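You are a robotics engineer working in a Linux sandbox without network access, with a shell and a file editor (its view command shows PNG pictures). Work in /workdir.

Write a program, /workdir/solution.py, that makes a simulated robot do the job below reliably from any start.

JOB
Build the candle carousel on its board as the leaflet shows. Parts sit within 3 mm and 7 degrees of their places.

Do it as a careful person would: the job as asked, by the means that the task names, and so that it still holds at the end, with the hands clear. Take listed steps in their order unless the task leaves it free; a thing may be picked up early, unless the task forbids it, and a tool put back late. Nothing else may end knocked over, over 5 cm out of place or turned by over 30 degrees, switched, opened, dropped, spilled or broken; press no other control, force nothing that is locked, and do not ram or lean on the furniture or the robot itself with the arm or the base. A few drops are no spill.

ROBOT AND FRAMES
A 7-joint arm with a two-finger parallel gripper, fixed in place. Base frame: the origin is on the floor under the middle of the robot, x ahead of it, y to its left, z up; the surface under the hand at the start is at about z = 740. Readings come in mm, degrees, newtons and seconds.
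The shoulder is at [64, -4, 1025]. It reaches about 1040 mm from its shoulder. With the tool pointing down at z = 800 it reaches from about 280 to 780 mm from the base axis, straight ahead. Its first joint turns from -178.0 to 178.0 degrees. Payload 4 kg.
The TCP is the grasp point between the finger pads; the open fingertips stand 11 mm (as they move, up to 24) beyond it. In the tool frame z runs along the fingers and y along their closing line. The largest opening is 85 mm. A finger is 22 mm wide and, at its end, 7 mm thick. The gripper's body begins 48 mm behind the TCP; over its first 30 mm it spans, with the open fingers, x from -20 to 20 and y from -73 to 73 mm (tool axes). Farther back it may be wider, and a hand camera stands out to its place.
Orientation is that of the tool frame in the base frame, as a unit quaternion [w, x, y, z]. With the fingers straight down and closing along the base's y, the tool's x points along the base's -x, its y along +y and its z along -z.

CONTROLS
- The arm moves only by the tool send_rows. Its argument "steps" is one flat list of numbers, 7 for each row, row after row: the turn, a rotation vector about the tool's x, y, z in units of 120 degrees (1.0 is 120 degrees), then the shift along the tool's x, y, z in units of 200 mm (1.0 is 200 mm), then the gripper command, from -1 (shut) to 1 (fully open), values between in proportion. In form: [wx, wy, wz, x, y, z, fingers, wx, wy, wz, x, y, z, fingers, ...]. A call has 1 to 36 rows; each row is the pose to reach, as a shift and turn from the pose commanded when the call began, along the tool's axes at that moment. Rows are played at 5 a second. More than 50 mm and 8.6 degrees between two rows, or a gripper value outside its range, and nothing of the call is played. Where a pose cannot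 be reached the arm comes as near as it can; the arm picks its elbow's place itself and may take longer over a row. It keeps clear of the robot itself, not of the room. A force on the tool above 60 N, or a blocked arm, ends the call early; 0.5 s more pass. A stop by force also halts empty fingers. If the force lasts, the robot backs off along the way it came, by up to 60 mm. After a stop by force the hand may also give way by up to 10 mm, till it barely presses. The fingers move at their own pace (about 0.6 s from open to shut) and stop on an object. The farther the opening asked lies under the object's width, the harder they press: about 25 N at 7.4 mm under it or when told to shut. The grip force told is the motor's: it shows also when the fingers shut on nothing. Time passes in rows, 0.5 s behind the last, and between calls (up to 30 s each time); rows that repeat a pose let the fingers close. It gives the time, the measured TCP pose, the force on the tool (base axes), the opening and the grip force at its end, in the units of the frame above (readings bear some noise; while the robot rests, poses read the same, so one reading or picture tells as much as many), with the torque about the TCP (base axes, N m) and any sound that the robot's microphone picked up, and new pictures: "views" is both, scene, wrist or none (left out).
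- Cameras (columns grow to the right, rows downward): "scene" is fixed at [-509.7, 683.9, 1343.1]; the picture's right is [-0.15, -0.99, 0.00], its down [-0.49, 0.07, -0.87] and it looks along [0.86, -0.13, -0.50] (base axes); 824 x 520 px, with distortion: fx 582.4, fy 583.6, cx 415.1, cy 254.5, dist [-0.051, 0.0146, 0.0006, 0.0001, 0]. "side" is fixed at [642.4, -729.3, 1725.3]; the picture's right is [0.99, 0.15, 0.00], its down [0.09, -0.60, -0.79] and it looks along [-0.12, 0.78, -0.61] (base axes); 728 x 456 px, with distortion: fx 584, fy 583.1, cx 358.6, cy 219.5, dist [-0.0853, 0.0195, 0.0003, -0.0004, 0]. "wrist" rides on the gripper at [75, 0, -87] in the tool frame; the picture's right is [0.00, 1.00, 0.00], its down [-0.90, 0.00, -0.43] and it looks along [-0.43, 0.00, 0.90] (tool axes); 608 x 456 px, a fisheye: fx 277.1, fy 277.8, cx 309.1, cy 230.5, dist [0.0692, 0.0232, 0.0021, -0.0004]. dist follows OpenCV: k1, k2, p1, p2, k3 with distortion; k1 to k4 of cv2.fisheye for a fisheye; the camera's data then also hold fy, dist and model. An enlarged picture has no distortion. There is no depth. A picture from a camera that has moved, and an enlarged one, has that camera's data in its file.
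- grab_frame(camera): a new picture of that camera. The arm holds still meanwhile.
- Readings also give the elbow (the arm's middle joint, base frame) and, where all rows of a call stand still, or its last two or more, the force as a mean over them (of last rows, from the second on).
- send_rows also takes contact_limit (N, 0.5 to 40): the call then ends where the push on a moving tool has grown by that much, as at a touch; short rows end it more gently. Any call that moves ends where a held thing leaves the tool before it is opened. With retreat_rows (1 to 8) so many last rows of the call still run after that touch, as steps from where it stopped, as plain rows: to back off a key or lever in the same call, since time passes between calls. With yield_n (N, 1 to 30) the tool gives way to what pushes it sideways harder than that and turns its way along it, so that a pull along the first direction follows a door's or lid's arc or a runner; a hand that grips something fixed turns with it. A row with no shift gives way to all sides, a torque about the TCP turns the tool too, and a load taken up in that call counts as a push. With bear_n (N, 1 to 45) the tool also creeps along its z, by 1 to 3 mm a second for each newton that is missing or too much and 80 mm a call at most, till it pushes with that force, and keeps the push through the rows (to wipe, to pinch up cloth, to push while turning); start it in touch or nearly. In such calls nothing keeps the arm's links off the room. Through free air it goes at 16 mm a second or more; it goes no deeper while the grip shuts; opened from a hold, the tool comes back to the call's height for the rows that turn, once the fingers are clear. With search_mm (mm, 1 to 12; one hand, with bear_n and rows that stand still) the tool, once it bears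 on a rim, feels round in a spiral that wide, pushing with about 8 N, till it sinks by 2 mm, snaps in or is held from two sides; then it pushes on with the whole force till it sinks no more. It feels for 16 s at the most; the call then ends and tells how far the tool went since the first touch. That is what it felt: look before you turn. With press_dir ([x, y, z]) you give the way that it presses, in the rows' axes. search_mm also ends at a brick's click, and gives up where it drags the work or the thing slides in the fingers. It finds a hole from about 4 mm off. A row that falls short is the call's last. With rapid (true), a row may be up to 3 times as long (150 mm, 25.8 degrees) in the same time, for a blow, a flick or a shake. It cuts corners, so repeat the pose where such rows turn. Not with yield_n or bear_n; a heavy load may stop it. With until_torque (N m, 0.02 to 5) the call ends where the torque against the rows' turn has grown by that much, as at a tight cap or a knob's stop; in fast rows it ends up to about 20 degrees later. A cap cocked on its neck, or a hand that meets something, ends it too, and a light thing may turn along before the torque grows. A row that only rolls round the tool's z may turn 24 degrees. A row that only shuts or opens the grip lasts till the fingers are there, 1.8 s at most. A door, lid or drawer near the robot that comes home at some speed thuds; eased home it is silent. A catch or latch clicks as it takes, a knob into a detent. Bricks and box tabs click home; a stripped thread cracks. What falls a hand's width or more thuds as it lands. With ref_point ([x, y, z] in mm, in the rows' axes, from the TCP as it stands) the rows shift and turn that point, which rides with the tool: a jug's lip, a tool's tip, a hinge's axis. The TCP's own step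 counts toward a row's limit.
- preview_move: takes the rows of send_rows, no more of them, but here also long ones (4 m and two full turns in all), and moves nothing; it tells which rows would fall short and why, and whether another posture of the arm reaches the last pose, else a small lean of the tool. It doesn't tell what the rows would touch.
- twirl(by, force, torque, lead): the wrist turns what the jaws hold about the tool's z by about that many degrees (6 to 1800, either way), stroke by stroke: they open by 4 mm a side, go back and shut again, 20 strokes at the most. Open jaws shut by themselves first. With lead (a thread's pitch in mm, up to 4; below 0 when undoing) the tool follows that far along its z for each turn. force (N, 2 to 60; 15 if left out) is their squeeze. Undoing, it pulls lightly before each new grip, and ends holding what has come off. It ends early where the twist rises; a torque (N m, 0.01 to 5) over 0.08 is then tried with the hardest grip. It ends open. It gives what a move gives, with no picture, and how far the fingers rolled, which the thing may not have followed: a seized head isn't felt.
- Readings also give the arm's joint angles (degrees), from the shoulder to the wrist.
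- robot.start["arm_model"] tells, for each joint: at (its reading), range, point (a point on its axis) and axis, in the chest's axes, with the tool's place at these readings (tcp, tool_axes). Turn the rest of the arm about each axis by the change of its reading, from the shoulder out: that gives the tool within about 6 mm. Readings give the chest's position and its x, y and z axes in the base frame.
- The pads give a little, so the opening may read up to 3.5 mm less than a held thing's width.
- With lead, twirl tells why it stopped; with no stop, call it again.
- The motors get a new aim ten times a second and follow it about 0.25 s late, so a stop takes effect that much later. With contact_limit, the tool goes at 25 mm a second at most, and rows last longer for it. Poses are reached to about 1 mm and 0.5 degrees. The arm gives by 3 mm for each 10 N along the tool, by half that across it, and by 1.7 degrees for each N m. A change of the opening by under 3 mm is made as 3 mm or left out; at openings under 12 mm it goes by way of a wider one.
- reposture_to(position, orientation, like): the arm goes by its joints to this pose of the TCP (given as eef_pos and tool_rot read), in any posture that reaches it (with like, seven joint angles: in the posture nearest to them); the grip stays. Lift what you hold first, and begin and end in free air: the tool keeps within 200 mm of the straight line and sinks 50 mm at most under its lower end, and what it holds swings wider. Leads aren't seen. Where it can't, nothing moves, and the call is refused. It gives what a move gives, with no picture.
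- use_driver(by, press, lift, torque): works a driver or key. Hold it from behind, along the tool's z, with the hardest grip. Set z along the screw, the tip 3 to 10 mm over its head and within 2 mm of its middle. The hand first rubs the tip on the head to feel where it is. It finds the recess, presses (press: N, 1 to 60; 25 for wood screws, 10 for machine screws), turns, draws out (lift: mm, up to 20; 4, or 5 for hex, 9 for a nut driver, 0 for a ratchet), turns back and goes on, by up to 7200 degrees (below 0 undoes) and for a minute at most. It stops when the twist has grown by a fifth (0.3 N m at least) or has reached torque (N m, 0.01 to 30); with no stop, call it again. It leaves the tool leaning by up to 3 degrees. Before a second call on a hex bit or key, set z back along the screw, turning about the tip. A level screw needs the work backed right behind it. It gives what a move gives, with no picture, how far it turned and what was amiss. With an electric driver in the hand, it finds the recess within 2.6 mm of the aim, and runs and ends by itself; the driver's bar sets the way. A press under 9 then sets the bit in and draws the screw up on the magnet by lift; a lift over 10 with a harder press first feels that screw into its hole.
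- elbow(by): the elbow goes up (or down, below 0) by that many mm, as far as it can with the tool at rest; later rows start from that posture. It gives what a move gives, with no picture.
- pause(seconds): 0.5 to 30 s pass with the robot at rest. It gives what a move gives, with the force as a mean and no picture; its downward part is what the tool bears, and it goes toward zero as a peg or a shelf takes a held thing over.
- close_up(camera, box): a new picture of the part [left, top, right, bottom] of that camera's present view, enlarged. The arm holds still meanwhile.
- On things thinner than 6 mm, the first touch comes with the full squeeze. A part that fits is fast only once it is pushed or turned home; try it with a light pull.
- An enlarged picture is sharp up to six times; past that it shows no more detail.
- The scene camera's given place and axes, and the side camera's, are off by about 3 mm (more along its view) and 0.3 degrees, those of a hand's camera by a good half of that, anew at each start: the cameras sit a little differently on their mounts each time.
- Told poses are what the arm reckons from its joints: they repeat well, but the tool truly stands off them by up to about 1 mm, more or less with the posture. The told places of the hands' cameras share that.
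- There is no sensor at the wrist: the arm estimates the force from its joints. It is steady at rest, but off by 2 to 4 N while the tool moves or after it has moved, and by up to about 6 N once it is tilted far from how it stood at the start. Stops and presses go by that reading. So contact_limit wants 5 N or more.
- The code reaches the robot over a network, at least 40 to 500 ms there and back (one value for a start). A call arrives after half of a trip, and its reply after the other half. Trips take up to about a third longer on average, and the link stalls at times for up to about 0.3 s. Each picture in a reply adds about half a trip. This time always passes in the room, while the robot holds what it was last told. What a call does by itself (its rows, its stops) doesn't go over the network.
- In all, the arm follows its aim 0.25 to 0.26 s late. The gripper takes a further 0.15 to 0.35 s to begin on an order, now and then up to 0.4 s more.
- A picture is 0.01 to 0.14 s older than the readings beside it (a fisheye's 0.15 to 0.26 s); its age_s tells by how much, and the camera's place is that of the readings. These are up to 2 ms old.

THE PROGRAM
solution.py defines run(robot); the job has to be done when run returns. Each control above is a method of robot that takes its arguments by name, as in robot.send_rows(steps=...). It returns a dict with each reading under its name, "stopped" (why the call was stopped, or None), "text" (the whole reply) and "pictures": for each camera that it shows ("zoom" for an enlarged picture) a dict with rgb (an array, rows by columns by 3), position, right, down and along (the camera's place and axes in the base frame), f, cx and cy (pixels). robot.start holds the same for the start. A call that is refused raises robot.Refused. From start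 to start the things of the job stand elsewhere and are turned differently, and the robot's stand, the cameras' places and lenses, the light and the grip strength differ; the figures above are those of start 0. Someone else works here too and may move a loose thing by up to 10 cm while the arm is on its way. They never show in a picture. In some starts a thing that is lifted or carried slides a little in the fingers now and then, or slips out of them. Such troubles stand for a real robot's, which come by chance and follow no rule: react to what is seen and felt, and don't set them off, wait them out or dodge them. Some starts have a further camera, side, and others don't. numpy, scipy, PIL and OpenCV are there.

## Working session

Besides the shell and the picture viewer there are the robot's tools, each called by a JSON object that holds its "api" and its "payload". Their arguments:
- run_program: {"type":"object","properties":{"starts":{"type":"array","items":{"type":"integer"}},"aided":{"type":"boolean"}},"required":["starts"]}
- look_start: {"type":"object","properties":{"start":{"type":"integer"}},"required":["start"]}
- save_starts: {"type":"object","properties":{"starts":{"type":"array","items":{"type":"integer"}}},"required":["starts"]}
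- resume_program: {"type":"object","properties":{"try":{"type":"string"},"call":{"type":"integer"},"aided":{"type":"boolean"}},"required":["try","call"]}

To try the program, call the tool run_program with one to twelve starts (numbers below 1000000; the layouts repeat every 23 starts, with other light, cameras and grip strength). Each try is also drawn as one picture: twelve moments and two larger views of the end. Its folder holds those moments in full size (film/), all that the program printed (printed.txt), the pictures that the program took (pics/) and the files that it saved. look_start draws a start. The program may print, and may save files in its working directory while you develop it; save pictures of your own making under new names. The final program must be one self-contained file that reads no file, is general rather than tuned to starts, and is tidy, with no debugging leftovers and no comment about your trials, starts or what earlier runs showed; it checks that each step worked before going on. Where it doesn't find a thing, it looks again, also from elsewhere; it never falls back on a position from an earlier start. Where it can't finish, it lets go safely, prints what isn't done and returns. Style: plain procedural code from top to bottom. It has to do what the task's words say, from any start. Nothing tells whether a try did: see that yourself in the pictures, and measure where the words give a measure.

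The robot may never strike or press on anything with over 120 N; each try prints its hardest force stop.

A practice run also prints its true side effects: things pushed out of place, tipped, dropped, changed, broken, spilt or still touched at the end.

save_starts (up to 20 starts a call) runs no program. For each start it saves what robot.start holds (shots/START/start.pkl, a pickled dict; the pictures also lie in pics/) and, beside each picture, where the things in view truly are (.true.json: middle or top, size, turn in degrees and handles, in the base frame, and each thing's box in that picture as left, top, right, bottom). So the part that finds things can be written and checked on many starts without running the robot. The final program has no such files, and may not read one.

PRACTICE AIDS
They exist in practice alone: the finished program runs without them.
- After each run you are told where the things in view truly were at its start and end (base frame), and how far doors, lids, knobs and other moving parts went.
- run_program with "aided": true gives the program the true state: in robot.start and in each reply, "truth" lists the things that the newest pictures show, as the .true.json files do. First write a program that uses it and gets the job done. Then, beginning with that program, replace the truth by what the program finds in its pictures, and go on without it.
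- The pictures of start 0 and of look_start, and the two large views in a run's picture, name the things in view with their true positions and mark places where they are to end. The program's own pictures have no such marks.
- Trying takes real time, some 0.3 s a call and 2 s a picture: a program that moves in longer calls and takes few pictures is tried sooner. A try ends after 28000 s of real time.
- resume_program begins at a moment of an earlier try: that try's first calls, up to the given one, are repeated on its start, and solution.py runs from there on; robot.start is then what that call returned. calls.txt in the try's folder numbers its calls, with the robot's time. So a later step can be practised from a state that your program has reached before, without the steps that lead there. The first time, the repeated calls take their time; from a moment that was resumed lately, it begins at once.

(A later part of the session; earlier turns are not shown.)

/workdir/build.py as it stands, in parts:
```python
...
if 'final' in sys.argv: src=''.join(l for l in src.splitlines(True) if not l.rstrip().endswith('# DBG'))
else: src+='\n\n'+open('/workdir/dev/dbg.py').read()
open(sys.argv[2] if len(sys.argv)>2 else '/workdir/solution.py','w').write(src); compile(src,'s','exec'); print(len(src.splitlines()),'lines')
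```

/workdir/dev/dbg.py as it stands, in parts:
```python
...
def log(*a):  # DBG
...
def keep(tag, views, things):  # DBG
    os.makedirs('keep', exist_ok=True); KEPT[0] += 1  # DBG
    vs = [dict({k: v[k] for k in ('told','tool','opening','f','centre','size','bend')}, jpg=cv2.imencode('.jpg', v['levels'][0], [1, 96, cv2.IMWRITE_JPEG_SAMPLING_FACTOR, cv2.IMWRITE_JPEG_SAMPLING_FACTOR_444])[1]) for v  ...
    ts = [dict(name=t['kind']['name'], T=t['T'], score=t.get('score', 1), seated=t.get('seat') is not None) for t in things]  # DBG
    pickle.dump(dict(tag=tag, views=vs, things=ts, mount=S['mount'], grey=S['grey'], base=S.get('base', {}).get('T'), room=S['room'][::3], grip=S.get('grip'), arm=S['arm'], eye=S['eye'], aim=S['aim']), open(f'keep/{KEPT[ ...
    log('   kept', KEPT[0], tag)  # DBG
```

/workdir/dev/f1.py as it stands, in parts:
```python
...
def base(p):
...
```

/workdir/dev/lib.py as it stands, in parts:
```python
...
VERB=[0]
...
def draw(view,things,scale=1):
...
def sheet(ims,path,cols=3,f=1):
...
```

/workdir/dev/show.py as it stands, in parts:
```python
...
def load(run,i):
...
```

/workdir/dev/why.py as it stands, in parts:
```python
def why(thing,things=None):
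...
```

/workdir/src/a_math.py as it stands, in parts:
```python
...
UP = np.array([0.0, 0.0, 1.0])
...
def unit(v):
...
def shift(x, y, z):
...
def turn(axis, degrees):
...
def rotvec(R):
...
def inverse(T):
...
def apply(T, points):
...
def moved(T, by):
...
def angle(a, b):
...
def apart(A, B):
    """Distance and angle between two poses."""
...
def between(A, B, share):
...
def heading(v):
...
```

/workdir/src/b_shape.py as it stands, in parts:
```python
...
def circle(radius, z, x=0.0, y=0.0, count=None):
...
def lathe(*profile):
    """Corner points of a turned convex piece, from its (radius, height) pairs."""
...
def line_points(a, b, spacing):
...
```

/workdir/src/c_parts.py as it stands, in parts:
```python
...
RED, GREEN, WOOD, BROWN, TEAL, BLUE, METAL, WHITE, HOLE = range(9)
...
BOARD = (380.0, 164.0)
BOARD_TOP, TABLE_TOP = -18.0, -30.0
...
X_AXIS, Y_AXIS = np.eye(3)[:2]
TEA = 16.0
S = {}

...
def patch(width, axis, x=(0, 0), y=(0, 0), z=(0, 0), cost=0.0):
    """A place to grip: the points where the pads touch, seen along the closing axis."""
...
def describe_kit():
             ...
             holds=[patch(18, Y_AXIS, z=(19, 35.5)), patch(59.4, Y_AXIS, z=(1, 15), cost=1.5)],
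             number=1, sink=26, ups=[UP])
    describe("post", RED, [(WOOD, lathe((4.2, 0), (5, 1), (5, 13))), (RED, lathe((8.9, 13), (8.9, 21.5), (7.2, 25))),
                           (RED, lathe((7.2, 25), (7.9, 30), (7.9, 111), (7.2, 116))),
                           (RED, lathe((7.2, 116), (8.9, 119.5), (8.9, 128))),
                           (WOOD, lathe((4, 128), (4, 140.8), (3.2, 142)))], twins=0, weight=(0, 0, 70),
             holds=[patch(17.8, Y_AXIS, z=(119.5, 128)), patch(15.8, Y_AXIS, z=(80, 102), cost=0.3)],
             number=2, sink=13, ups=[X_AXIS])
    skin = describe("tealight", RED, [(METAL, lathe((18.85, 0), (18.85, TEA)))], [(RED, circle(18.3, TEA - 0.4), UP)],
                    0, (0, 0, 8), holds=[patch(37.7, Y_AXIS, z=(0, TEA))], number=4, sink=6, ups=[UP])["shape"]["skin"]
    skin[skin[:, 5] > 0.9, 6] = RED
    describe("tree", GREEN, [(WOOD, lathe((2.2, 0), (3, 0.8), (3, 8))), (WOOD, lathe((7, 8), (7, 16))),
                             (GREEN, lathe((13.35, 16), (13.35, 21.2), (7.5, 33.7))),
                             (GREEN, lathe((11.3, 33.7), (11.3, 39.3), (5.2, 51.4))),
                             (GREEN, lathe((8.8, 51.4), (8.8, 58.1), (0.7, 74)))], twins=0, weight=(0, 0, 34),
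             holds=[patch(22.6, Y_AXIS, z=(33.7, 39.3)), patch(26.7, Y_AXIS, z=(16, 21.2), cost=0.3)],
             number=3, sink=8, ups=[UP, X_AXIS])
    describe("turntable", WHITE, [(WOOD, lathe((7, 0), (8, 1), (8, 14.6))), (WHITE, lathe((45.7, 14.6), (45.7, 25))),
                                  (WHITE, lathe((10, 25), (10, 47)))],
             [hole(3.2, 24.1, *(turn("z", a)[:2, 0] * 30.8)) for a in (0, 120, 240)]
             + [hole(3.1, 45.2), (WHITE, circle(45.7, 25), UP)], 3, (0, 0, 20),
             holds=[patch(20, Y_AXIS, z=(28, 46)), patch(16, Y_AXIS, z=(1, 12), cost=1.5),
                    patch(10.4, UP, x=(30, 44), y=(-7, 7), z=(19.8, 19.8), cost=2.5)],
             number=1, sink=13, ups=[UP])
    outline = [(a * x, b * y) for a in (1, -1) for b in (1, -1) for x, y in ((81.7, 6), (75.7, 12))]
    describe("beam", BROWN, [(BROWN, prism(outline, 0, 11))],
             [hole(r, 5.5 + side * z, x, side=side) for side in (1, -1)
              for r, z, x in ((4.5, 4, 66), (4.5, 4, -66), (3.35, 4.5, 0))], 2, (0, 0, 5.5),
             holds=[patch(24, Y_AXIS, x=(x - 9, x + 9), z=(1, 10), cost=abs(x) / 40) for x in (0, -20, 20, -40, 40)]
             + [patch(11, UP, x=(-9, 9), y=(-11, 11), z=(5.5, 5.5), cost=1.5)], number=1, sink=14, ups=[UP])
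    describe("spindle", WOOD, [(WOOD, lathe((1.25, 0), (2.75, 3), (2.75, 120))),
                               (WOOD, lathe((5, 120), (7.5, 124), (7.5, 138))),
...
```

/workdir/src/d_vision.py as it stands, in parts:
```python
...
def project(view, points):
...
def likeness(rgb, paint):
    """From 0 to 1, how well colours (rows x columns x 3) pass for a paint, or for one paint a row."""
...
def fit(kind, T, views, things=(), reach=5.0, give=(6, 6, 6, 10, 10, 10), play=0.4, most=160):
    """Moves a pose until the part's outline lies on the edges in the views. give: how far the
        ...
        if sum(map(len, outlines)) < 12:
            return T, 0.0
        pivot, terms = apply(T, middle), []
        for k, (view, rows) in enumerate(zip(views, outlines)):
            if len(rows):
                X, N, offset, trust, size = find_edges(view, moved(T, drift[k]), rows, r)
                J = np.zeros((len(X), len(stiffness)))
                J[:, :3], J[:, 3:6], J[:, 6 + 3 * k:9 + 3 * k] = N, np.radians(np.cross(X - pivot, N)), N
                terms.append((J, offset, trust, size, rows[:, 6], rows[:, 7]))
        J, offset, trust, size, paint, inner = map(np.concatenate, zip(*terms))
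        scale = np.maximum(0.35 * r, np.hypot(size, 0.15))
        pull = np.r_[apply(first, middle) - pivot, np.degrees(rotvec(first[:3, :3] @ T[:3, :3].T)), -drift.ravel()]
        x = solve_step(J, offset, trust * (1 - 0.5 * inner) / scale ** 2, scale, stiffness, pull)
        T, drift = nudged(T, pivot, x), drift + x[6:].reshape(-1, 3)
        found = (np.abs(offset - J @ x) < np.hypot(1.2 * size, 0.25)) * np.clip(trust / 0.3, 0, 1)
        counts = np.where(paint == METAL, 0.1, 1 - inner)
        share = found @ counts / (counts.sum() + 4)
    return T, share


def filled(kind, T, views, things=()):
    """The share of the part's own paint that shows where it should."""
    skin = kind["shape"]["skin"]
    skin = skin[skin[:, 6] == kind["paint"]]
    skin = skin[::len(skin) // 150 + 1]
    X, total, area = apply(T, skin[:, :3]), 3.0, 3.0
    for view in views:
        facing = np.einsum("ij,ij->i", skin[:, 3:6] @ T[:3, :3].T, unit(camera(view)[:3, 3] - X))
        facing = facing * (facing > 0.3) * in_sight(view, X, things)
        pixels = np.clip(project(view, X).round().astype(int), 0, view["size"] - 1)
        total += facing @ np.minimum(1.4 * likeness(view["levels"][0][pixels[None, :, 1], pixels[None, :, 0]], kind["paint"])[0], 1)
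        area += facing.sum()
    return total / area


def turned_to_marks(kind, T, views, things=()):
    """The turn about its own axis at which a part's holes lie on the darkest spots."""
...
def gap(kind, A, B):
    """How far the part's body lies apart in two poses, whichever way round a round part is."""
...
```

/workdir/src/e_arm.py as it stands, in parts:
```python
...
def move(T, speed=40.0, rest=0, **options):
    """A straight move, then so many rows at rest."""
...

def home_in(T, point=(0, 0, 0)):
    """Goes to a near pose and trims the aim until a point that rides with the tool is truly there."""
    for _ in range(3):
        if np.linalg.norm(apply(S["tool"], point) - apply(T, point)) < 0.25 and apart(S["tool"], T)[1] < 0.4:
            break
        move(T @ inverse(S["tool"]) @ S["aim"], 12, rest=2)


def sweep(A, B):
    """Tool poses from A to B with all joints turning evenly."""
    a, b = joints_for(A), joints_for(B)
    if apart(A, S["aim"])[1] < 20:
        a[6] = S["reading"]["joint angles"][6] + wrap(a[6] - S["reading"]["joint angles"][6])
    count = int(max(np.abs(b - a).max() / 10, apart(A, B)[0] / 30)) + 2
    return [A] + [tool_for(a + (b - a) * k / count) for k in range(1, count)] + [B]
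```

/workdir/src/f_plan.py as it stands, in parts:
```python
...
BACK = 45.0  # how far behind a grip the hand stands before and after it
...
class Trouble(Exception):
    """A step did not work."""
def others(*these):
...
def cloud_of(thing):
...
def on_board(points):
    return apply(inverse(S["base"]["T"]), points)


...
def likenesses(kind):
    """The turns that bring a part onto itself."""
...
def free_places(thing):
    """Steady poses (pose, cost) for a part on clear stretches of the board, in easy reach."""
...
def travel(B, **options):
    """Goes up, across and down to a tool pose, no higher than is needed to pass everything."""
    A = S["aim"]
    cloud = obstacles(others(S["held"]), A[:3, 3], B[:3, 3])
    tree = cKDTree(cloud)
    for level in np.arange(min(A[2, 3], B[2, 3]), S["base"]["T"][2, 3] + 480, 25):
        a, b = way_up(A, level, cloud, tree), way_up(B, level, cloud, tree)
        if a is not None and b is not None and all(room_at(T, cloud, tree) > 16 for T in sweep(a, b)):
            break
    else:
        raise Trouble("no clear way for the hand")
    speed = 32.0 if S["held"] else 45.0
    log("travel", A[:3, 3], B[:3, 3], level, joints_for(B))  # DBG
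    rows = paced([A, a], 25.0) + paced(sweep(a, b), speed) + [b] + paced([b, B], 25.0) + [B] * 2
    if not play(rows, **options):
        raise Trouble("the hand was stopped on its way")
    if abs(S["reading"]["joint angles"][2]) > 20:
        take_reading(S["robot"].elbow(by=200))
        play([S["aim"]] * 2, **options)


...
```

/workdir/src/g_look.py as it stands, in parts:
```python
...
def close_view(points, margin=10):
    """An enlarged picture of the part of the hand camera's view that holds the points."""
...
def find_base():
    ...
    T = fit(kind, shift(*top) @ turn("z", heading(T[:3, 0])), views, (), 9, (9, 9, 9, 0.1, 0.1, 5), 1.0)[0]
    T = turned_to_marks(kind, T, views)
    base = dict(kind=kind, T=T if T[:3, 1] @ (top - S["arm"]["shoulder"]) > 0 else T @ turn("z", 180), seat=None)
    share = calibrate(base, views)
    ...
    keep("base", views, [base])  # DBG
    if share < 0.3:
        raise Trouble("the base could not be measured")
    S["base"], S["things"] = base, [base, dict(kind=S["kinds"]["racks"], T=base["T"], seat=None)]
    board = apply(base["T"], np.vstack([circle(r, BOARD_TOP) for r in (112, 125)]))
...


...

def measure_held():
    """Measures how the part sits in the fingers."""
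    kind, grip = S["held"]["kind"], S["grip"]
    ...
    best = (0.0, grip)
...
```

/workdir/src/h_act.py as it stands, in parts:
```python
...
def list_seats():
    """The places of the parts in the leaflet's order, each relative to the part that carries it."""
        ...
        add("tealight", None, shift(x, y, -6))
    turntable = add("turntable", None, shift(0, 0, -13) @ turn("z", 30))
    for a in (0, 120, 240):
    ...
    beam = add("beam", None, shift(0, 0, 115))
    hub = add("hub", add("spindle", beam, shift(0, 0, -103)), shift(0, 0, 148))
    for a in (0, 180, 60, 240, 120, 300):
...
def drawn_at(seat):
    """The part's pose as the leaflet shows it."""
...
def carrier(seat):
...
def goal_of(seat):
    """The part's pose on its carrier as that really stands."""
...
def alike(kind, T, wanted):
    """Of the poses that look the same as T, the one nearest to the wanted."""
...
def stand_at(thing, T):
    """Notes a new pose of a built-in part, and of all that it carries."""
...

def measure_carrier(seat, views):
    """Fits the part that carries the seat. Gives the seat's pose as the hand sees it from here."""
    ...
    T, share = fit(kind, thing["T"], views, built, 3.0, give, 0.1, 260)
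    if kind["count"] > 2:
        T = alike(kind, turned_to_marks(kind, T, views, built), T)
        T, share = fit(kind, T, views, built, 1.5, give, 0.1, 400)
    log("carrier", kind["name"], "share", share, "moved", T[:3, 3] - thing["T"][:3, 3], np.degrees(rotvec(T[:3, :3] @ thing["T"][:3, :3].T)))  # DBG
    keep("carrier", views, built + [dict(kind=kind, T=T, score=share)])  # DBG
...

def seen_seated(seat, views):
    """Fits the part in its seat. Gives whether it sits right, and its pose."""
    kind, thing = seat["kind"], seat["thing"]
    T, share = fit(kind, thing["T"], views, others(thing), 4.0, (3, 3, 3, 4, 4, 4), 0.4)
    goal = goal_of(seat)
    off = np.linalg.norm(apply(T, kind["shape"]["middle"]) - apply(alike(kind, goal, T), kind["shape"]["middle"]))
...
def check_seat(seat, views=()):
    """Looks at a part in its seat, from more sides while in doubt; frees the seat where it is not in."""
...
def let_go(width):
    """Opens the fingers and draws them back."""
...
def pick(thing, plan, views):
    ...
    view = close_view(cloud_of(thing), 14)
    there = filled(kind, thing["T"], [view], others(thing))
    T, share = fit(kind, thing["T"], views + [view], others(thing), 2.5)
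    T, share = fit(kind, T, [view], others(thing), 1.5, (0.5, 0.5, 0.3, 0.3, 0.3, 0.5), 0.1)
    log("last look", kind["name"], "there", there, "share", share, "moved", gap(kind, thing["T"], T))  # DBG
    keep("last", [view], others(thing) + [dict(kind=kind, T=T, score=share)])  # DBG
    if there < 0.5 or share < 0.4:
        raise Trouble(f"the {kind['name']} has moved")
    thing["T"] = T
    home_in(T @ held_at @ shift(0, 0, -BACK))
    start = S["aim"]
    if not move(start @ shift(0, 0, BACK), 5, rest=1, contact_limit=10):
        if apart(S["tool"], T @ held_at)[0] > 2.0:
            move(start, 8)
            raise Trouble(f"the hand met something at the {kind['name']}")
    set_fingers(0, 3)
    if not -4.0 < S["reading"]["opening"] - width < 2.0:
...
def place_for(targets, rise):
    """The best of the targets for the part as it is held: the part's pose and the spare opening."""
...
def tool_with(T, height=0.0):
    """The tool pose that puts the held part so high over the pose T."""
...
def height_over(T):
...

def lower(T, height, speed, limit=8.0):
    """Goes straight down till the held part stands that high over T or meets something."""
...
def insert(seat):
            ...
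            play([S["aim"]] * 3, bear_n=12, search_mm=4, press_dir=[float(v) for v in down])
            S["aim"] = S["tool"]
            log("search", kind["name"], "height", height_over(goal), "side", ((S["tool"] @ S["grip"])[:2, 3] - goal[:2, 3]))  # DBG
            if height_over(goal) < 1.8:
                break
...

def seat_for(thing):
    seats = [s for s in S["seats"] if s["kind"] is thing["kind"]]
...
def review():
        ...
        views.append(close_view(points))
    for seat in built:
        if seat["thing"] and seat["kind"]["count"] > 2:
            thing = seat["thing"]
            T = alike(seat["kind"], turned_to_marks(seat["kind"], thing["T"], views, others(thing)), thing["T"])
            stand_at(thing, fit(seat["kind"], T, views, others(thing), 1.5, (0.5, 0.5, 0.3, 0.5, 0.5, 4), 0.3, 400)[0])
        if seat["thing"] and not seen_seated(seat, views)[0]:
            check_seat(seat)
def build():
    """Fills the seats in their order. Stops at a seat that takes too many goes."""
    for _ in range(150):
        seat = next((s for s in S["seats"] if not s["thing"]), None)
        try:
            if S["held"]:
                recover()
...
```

View /workdir/v/s.png

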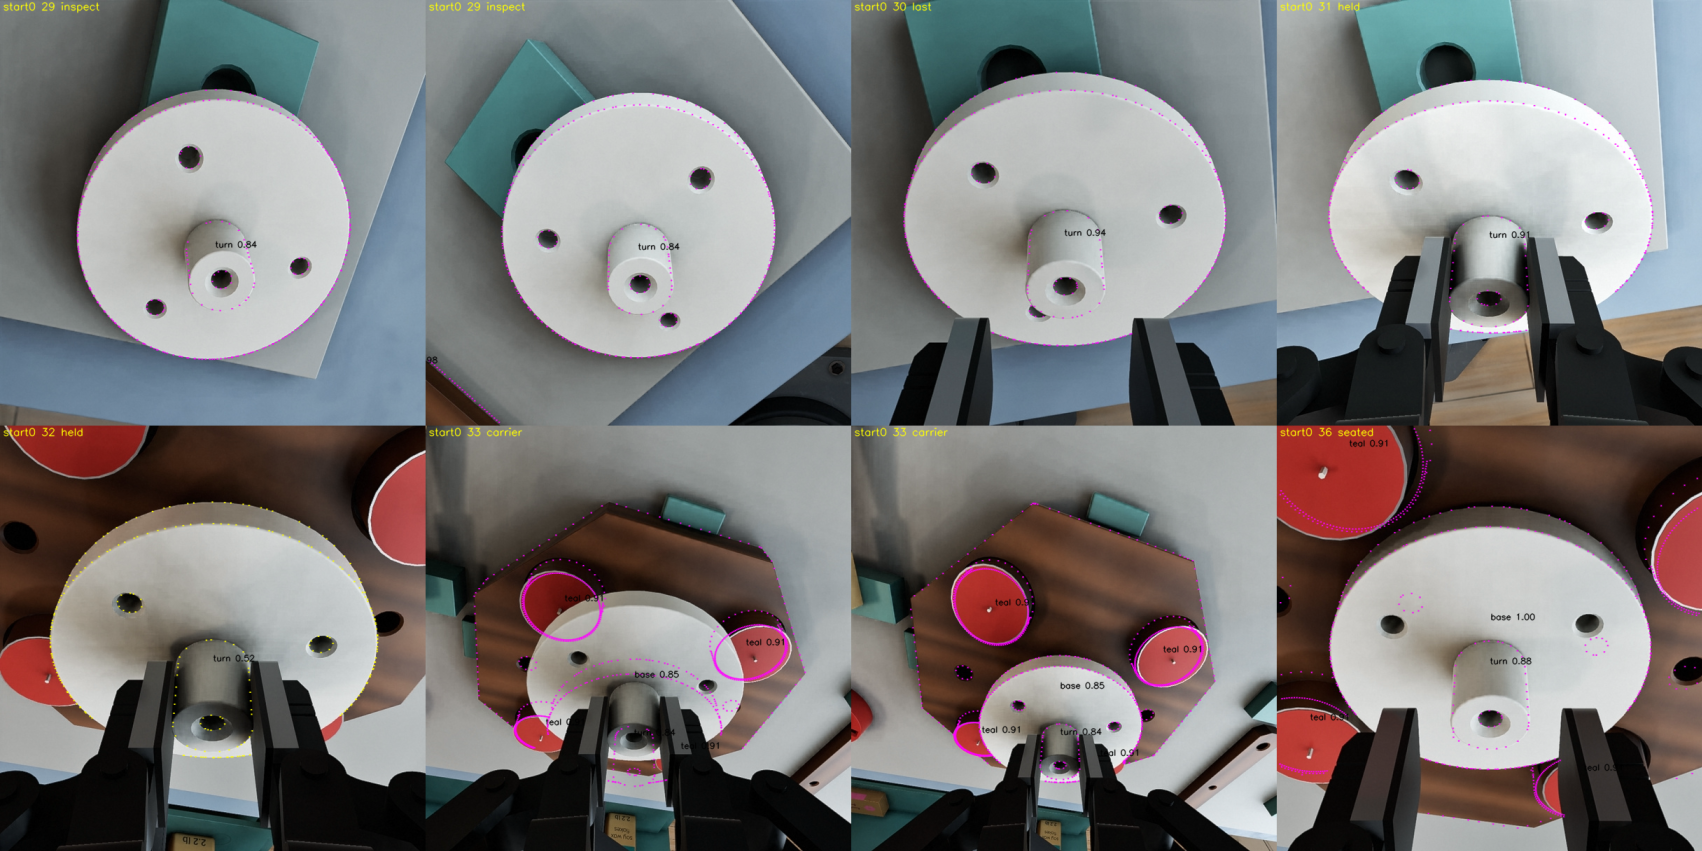

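```bash
cd /workdir
python - <<'E'
import re
p='src/c_parts.py'; s=open(p).read()
s=s.replace("TEA = 16.0\n","")
s=s.replace('''[(METAL, lathe((18.85, 0), (18.85, TEA)))], [(RED, circle(18.3, TEA - 0.4), UP)],
                    0, (0, 0, 8), holds=[patch(37.7, Y_AXIS, z=(0, TEA))]''','''[(METAL, lathe((18.9, 0), (18.9, 18)))], [(RED, circle(18.2, 17.9), UP)],
                    0, (0, 0, 9), holds=[patch(37.8, Y_AXIS, z=(0, 18))]''')
s=s.replace("number=1, sink=13, ups=[UP])","number=1, sink=10, ups=[UP])")
open(p,'w').write(s)

p='src/d_vision.py'; s=open(p).read()
s=s.replace('''                terms.append((J, offset, trust, size, rows[:, 6], rows[:, 7]))
        J, offset, trust, size, paint, inner = map(np.concatenate, zip(*terms))
''','''                terms.append((J, offset, trust, size, rows[:, 6], rows[:, 7], np.full(len(X), 400 / len(X))))
        J, offset, trust, size, paint, inner, cap = map(np.concatenate, zip(*terms))
''')
s=s.replace("trust * (1 - 0.5 * inner) / scale ** 2, scale","trust * (1 - 0.5 * inner) * np.minimum(scale ** -2, cap), scale")
s=s.replace('''        pixels = np.clip(project(view, X).round().astype(int), 0, view["size"] - 1)
        total += facing @ np.minimum(1.4 * likeness(view["levels"][0][pixels[None, :, 1], pixels[None, :, 0]], kind["paint"])[0], 1)
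''','''        pixels = np.clip(project(view, X).round().astype(int), 0, view["size"] - 1)
        rgb = view["levels"][0][pixels[None, :, 1], pixels[None, :, 0]]
        if kind["paint"] == WHITE and view["bend"] is None:
            rgb = rgb * np.clip(255 / np.percentile(view["levels"][3].min(2) + 1.0, 97), 1, 1.6)
        total += facing @ np.minimum(1.4 * likeness(rgb, kind["paint"])[0], 1)
''')
open(p,'w').write(s)

p='src/e_arm.py'; s=open(p).read()
s=s.replace('''            S["aim"] = S["tool"]
            return False
''','''            line = [between(a, b, s) for a, b in zip([S["aim"]] + now, now) for s in np.linspace(0, 1, 11)]
            S["aim"] = min(line, key=lambda T: np.dot(apart(T, S["tool"]), (1, 2)))
            if np.dot(apart(S["aim"], S["tool"]), (1, 2)) > 9:
                S["aim"] = S["tool"]
            return False
''')
a=s.index("def home_in"); b=s.index("def sweep")
s=s[:a]+'''def aim_for(T):
    """The aim that brings the tool to a near pose, allowing for how it stands off its aim now."""
    return T @ inverse(S["tool"]) @ S["aim"]


'''+s[b:]
open(p,'w').write(s)

for p in ('src/f_plan.py','src/g_look.py'):
    s=open(p).read()
    s=s.replace('S["base"]["T"]','S["board"]')
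    open(p,'w').write(s)
p='src/f_plan.py'; s=open(p).read()
s=s.replace('''        raise Trouble("the hand was stopped on its way")
''','''        raise Trouble("the hand was stopped on its way")
    if np.dot(apart(S["aim"], S["tool"]), (1, 2)) > 3.0:
        S["aim"] = between(S["aim"], S["tool"], 0.7)
''')
open(p,'w').write(s)
p='src/g_look.py'; s=open(p).read()
s=s.replace('''    S["base"], S["things"] = base, [base''','''    S["base"], S["board"], S["things"] = base, base["T"], [base''')
a=s.index("def measure_held")
s=s[:a]+'''def check_hold():
    if S["reading"]["opening"] < 2.0:
        raise Trouble(f"the {S['held']['kind']['name']} has slipped out of the fingers")


def measure_held():
    """Measures how the part sits in the fingers, where it may have slid down or turned between the pads."""
    check_hold()
    kind = S["held"]["kind"]
    view = close_view(apply(S["tool"] @ S["grip"], kind["cloud"]), 14)
    level = turn("y", np.degrees(np.arctan2(S["tool"][2, 0], -S["tool"][2, 2])))
    own = dict(view, told=level @ inverse(S["tool"]) @ view["told"], tool=level)
    slides = [shift(x, 0, z) for x, z in ((0, 0), (0, 6), (5, 2), (-5, 2), (0, 12))]
    best = (0.0, None)
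    for slide in slides + [turn("y", a) for a in (-10, 10, -22, 22, -40, 40)]:
        T, share = fit(kind, slide @ level @ S["grip"], [own], (), 4.0, (0.6, 0.4, 2.5, 1, 3, 1), 0.05)
        T, share = fit(kind, T, [own], (), 1.0, (0.5, 0.4, 1.0, 1, 2, 1), 0.05)
        best = max(best, (share * min(filled(kind, T, [own]) / 0.7, 1), inverse(level) @ T), key=lambda b: b[0])
        if best[0] > 0.75:
            break
    log("held", kind["name"], "score", best[0], "tip moved", best[1][:3, 3] - S["grip"][:3, 3], np.degrees(rotvec(best[1][:3, :3] @ S["grip"][:3, :3].T)))  # DBG
    keep("held", [view], [dict(kind=kind, T=S["tool"] @ best[1], score=best[0])])  # DBG
    if best[0] < 0.4:
        raise Trouble(f"the {kind['name']} sits badly in the fingers")
    S["grip"] = best[1]
'''
s=s.replace("best = (0.0, None)",'best = (0.0, S["grip"])')
open(p,'w').write(s)

p='src/h_act.py'; s=open(p).read()
s=s.replace("shift(0, 0, -13) @ turn(\"z\", 30)","shift(0, 0, -10) @ turn(\"z\", 30)")
s=s.replace("shift(0, 0, -103)","shift(0, 0, -100)")
a=s.index("def measure_carrier"); b=s.index("def seen_seated")
s=s[:a]+'''def measure_built(thing, views):
    """Fits a part that carries others, since it may have turned or shifted. Gives the share that fits."""
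    kind, built = thing["kind"], [t for t in others(thing) if t["seat"] or t is S["held"]]
    give = np.array({"base": (1, 1, 0.05, 0.01, 0.01, 1), "spindle": (1, 1, 0.2, 0.6, 0.6, 0.1),
                     "beam": (1, 1, 0.2, 0.1, 0.1, 1)}.get(kind["name"], (1, 1, 0.2, 0.7, 0.7, 6)))
    T, share = fit(kind, thing["T"], views, built, 3.0, give, 0.1, 260)
    if share < 0.5:
        T, share = fit(kind, thing["T"], views, built, 8.0, give * [3, 3, 1, 1, 1, 3], 0.1, 260)
    if kind["count"] > 2:
        riders = [s for s in S["seats"] if s["thing"] and carrier(s) is thing]
        T = max(turned_to_marks(kind, T, views, [t for t in built if t is S["held"]]) @ likenesses(kind),
                key=lambda A: sum(filled(s["kind"], A @ s["T"], views) for s in riders) - apart(A, thing["T"])[1] / 400)
        stand_at(thing, pose(T[:3, :3], thing["T"][:3, 3]))
        T, share = fit(kind, T, views, built, 1.5, give, 0.1, 400)
    log("built", kind["name"], "share", share, "moved", T[:3, 3] - thing["T"][:3, 3], np.degrees(rotvec(T[:3, :3] @ thing["T"][:3, :3].T)), "yaw", heading((inverse(S["board"]) @ T)[:3, 0]), "at", on_board(T[:3, 3]), "tilt", angle(T[:3, 2], UP))  # DBG
    keep("built", views, built + [dict(kind=kind, T=T, score=share)])  # DBG
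    if share > 0.4:
        stand_at(thing, T)
    return share


'''+s[b:]
s=s.replace('''    T, share = fit(kind, thing["T"], views, others(thing), 4.0, (3, 3, 3, 4, 4, 4), 0.4)
''','''    if kind["count"] > 2:
        measure_built(thing, views)
    T, share = fit(kind, thing["T"], views, others(thing), 4.0, (2, 2, 2, 4, 4, 4), 0.4)
''')
s=s.replace('''    home_in(T @ held_at @ shift(0, 0, -BACK))
    start = S["aim"]
    if not move(start @ shift(0, 0, BACK), 5, rest=1, contact_limit=10):
        if apart(S["tool"], T @ held_at)[0] > 2.0:
            move(start, 8)
            raise Trouble(f"the hand met something at the {kind['name']}")
''','''    start, there = S["aim"], T @ held_at
    move(aim_for(there @ shift(0, 0, 8 - BACK)), 8, rest=1)
    if not move(aim_for(there), 5, rest=1, contact_limit=10) and apart(S["tool"], there)[0] > 2.0:
        move(start, 8)
        raise Trouble(f"the hand met something at the {kind['name']}")
''')
s=s.replace("there = filled(kind, thing[\"T\"], [view], others(thing))","painted = filled(kind, thing[\"T\"], [view], others(thing))")
s=s.replace('"there", there,','"painted", painted,').replace("if there < 0.5 or share < 0.4","if painted < 0.5 or share < 0.4")
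a=s.index("def lower("); b=s.index("def seat_for")
s=s[:a]+'''def line_up(T, heights):
    """Goes down in steps, each of which trims the held part's place over the pose T."""
    for height in heights:
        move(aim_for(tool_with(T, height)), 4, rest=2)
        log("   lined up", (S["tool"] @ S["grip"])[:2, 3] - T[:2, 3])  # DBG


def lower(T, height, speed, limit):
    """Goes straight down till the held part stands that high over T or meets something."""
    free = move(moved(S["aim"], (height - height_over(T)) * UP), speed, rest=1, contact_limit=limit)
    check_hold()
    return free


def lay_down(targets):
    """Lays the held part down at one of the targets."""
    place = place_for(targets, 30.0) if targets else None
    if not place:
        return False
    T, spare = place
    travel(tool_with(T, 25))
    measure_held()
    line_up(T, [8])
    lower(T, -0.5, 1.5, 6.0)
    log("laid", S["held"]["kind"]["name"], height_over(T))  # DBG
    let_go(S["hold"] + spare)
    return True


def hover_over(seat):
    """Brings the held part over its seat and measures both. Gives the part's goal and the spare opening."""
    kind, height = seat["kind"], seat["kind"]["sink"] + 15.0
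    for _ in range(3):
        place = place_for([(goal_of(seat), 0.0)], height)
        if not place:
            raise Trouble(f"no room to set the {kind['name']} in as it is held")
        planned, spare = place
        hover = tool_with(planned, height)
        aside = moved(hover, -42 * unit((hover[:3, :3] @ S["eye"][:3, 3]) * [1, 1, 0]))
        travel(aside if kind["name"] == "hub" else hover)
        check_hold()
        S["held"]["T"] = S["tool"] @ S["grip"]
        if measure_built(carrier(seat), [close_view(cloud_of(carrier(seat)))]) < 0.4:
            S["unsure"] = True
        goal = alike(kind, goal_of(seat), planned)
        if gap(kind, goal, planned) < 8:
            break
    if kind["name"] == "hub":
        move(hover, 12, rest=2)
    measure_held()
    return alike(kind, goal, S["tool"] @ S["grip"]), spare


def press_in(seat, goal, aside, limit):
    """Lowers the held part into its seat, so far aside of it (along and across the hand). True when it is home."""
    sink, across = seat["kind"]["sink"], unit(S["tool"][:3, 1] * [1, 1, 0])
    goal = moved(goal, aside[0] * np.cross(across, UP) + aside[1] * across)
    line_up(goal, [sink + 9, sink + 3])
    if sink < 50 or (lower(goal, sink - 8, 1.5, limit) and lower(goal, 30, 5, limit)):
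        lower(goal, -4, 1.5, limit)
    log("insert", seat["kind"]["name"], aside, "height", height_over(goal), "force", S["reading"]["wrist_force"], "side", ((S["tool"] @ S["grip"])[:2, 3] - goal[:2, 3]))  # DBG
    if height_over(goal) < 2.0:
        return True
    move(moved(S["aim"], (sink + 15 - height_over(goal)) * UP), 5, rest=2)
    return False


def insert(seat):
    """Sets the held part into its seat, lets go of it and checks it."""
    thing, kind = S["held"], seat["kind"]
    for aside, limit in (((0, 0), 10), ((0, 0), 16), ((1.8, 0), 12), ((-1.8, 0), 12), ((0, 1.8), 12), ((0, -1.8), 12)):
        goal, spare = hover_over(seat)
        if press_in(seat, goal, aside, limit):
            break
    else:
        raise Trouble(f"the {kind['name']} does not go into its seat")
    let_go(S["hold"] + spare)
    thing["seat"], seat["thing"] = seat, thing
    thing["T"] = alike(kind, goal_of(seat), drawn_at(seat))
    if not check_seat(seat, [close_view(cloud_of(thing), 16)]):
        raise Trouble(f"the {kind['name']} does not sit right")


'''+s[b:]
s=s.replace('''    for seat in built:
        if seat["thing"] and seat["kind"]["count"] > 2:
            thing = seat["thing"]
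            T = alike(seat["kind"], turned_to_marks(seat["kind"], thing["T"], views, others(thing)), thing["T"])
            stand_at(thing, fit(seat["kind"], T, views, others(thing), 1.5, (0.5, 0.5, 0.3, 0.5, 0.5, 4), 0.3, 400)[0])
''','''    if views:
        measure_built(S["base"], views)
    for seat in built:
''')
s=s.replace('''    for _ in range(150):
        seat = next''','''    for _ in range(150):
        if S["reading"]["time"] == S.get("stuck") and S["held"]: return  # DBG
        S["stuck"] = S["reading"]["time"]  # DBG
        seat = next''')
open(p,'w').write(s)
p='dev/dbg.py'; s=open(p).read(); s=s.replace("base=S.get('base', {}).get('T')","base=S.get('board')"); open(p,'w').write(s)
E
python build.py; cat > dev/state.py <<'E'
exec(open('/workdir/dev/show.py').read().split("if __name__")[0])
for f in ('e_arm','f_plan','g_look','h_act'): exec(compile(open(f'/workdir/src/{f}.py').read(),f,'exec'))
exec(open('/workdir/dev/why.py').read())
def keep(*a): pass
def restore(run,i):
    D=load(run,i)
    corners = np.array([(x * BOARD[0], y * BOARD[1], BOARD_TOP) for x, y in ((1, 1), (-1, 1), (-1, -1), (1, -1))])
    S.update(board=D['base'],room=D['room'],arm=D['arm'],eye=D['eye'],aim=D['aim'],tool=D['aim'],grip=D['grip'],held=None,things=D['things'],width=40.,reading=dict(opening=40.),last={},
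      rim=np.vstack([line_points(a, b, 4.0) for a, b in zip(corners, np.roll(corners, 1, axis=0))]))
    S['base']=next((t for t in D['things'] if t['name']=='base'),None); S['seats']=list_seats()
    return D
E
cat > /tmp/t.py <<'E'
exec(open('/workdir/dev/state.py').read())
for run in ('008_start7','008_start0','008_start2','008_start5'):
    for f in sorted(glob.glob(f'runs/{run}/keep/*_held.pkl'))[:6]:
        i=int(f.split('/')[-1][:3]); D=restore(run,i); v=D['views'][0]; t=D['things'][0]
        if t['name']!='tealight' or not glob.glob(f'runs/{run}/keep/{i-1:03d}_last*'): continue
        S['held']=t; S['tool']=v['tool']; close_view=lambda *a:v; S['grip']=moved(S['grip'],S['grip'][:3,2]*-2.3); VERB[0]=1; measure_held()
D=restore('008_start0',40); t=D['things'][-1]; P=free_places(t); print(len(P),[(on_board(T[:3,3]),T[2,:3],c) for T,c in P[:3]])
S['held']=t; S['grip']=load('008_start0',42)['grip']; S['hold']=20.; print(place_for(P,30.))
sheet([draw(v,[t for t in D['things'] if t['name'] not in('racks','base')]) for D in [load('008_start2',2)] for v in D['views']],'v/s.png',4,.8)
E
python /tmp/t.py
```

```text
1810 lines
held tealight score 0.8766695389732716 tip moved [-5.44 -0.54  4.75] [ 0.03 -4.35  0.01]
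held tealight score 0.8614798458432215 tip moved [-1.11  0.18  0.19] [ 0.01 -0.27 -0.01]
held tealight score 0.8205964543729491 tip moved [-5.01  0.56  4.84] [ 0.39 -5.28  0.01]
held tealight score 0.9074845072769336 tip moved [-0.49 -0.7  -0.23] [-0.44 -0.68 -0.01]
held tealight score 0.8842930990446671 tip moved [-0.24 -0.78  0.44] [-0.4  -0.13 -0.  ]
held tealight score 0.9009988845399993 tip moved [-0.43 -0.69  0.25] [-0.01 -0.8   0.  ]
held tealight score 0.8816474110012017 tip moved [-0.34 -0.74  0.19] [-0.24 -0.35 -0.  ]
held tealight score 0.9070025882236968 tip moved [-0.43 -0.83 -0.36] [-0.3  -0.55 -0.01]
held tealight score 0.8936042034517646 tip moved [-0.46 -0.57  0.08] [-0.28 -0.95 -0.  ]
held tealight score 0.7991006252409818 tip moved [-0.26 -0.27  0.14] [-0.03 -0.05  0.  ]
held tealight score 0.7711375487904529 tip moved [-4.78 -0.4   3.36] [-0.33 -4.21 -0.  ]
held tealight score 0.8549445902850642 tip moved [-0.48 -0.31 -0.63] [ 0.02 -0.32 -0.  ]
11 [(array([135.5 , -98.  ,  27.75]), array([ 1., -0.,  0.]), np.float64(2.3481344890327662)), (array([-81.38, -81.38,  27.75]), array([1., 0., 0.]), np.float64(2.6229513631741845)), (array([-266.  ,  -88.5 ,   27.75]), array([1., 0., 0.]), np.float64(2.3159985644402035))]
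None
```

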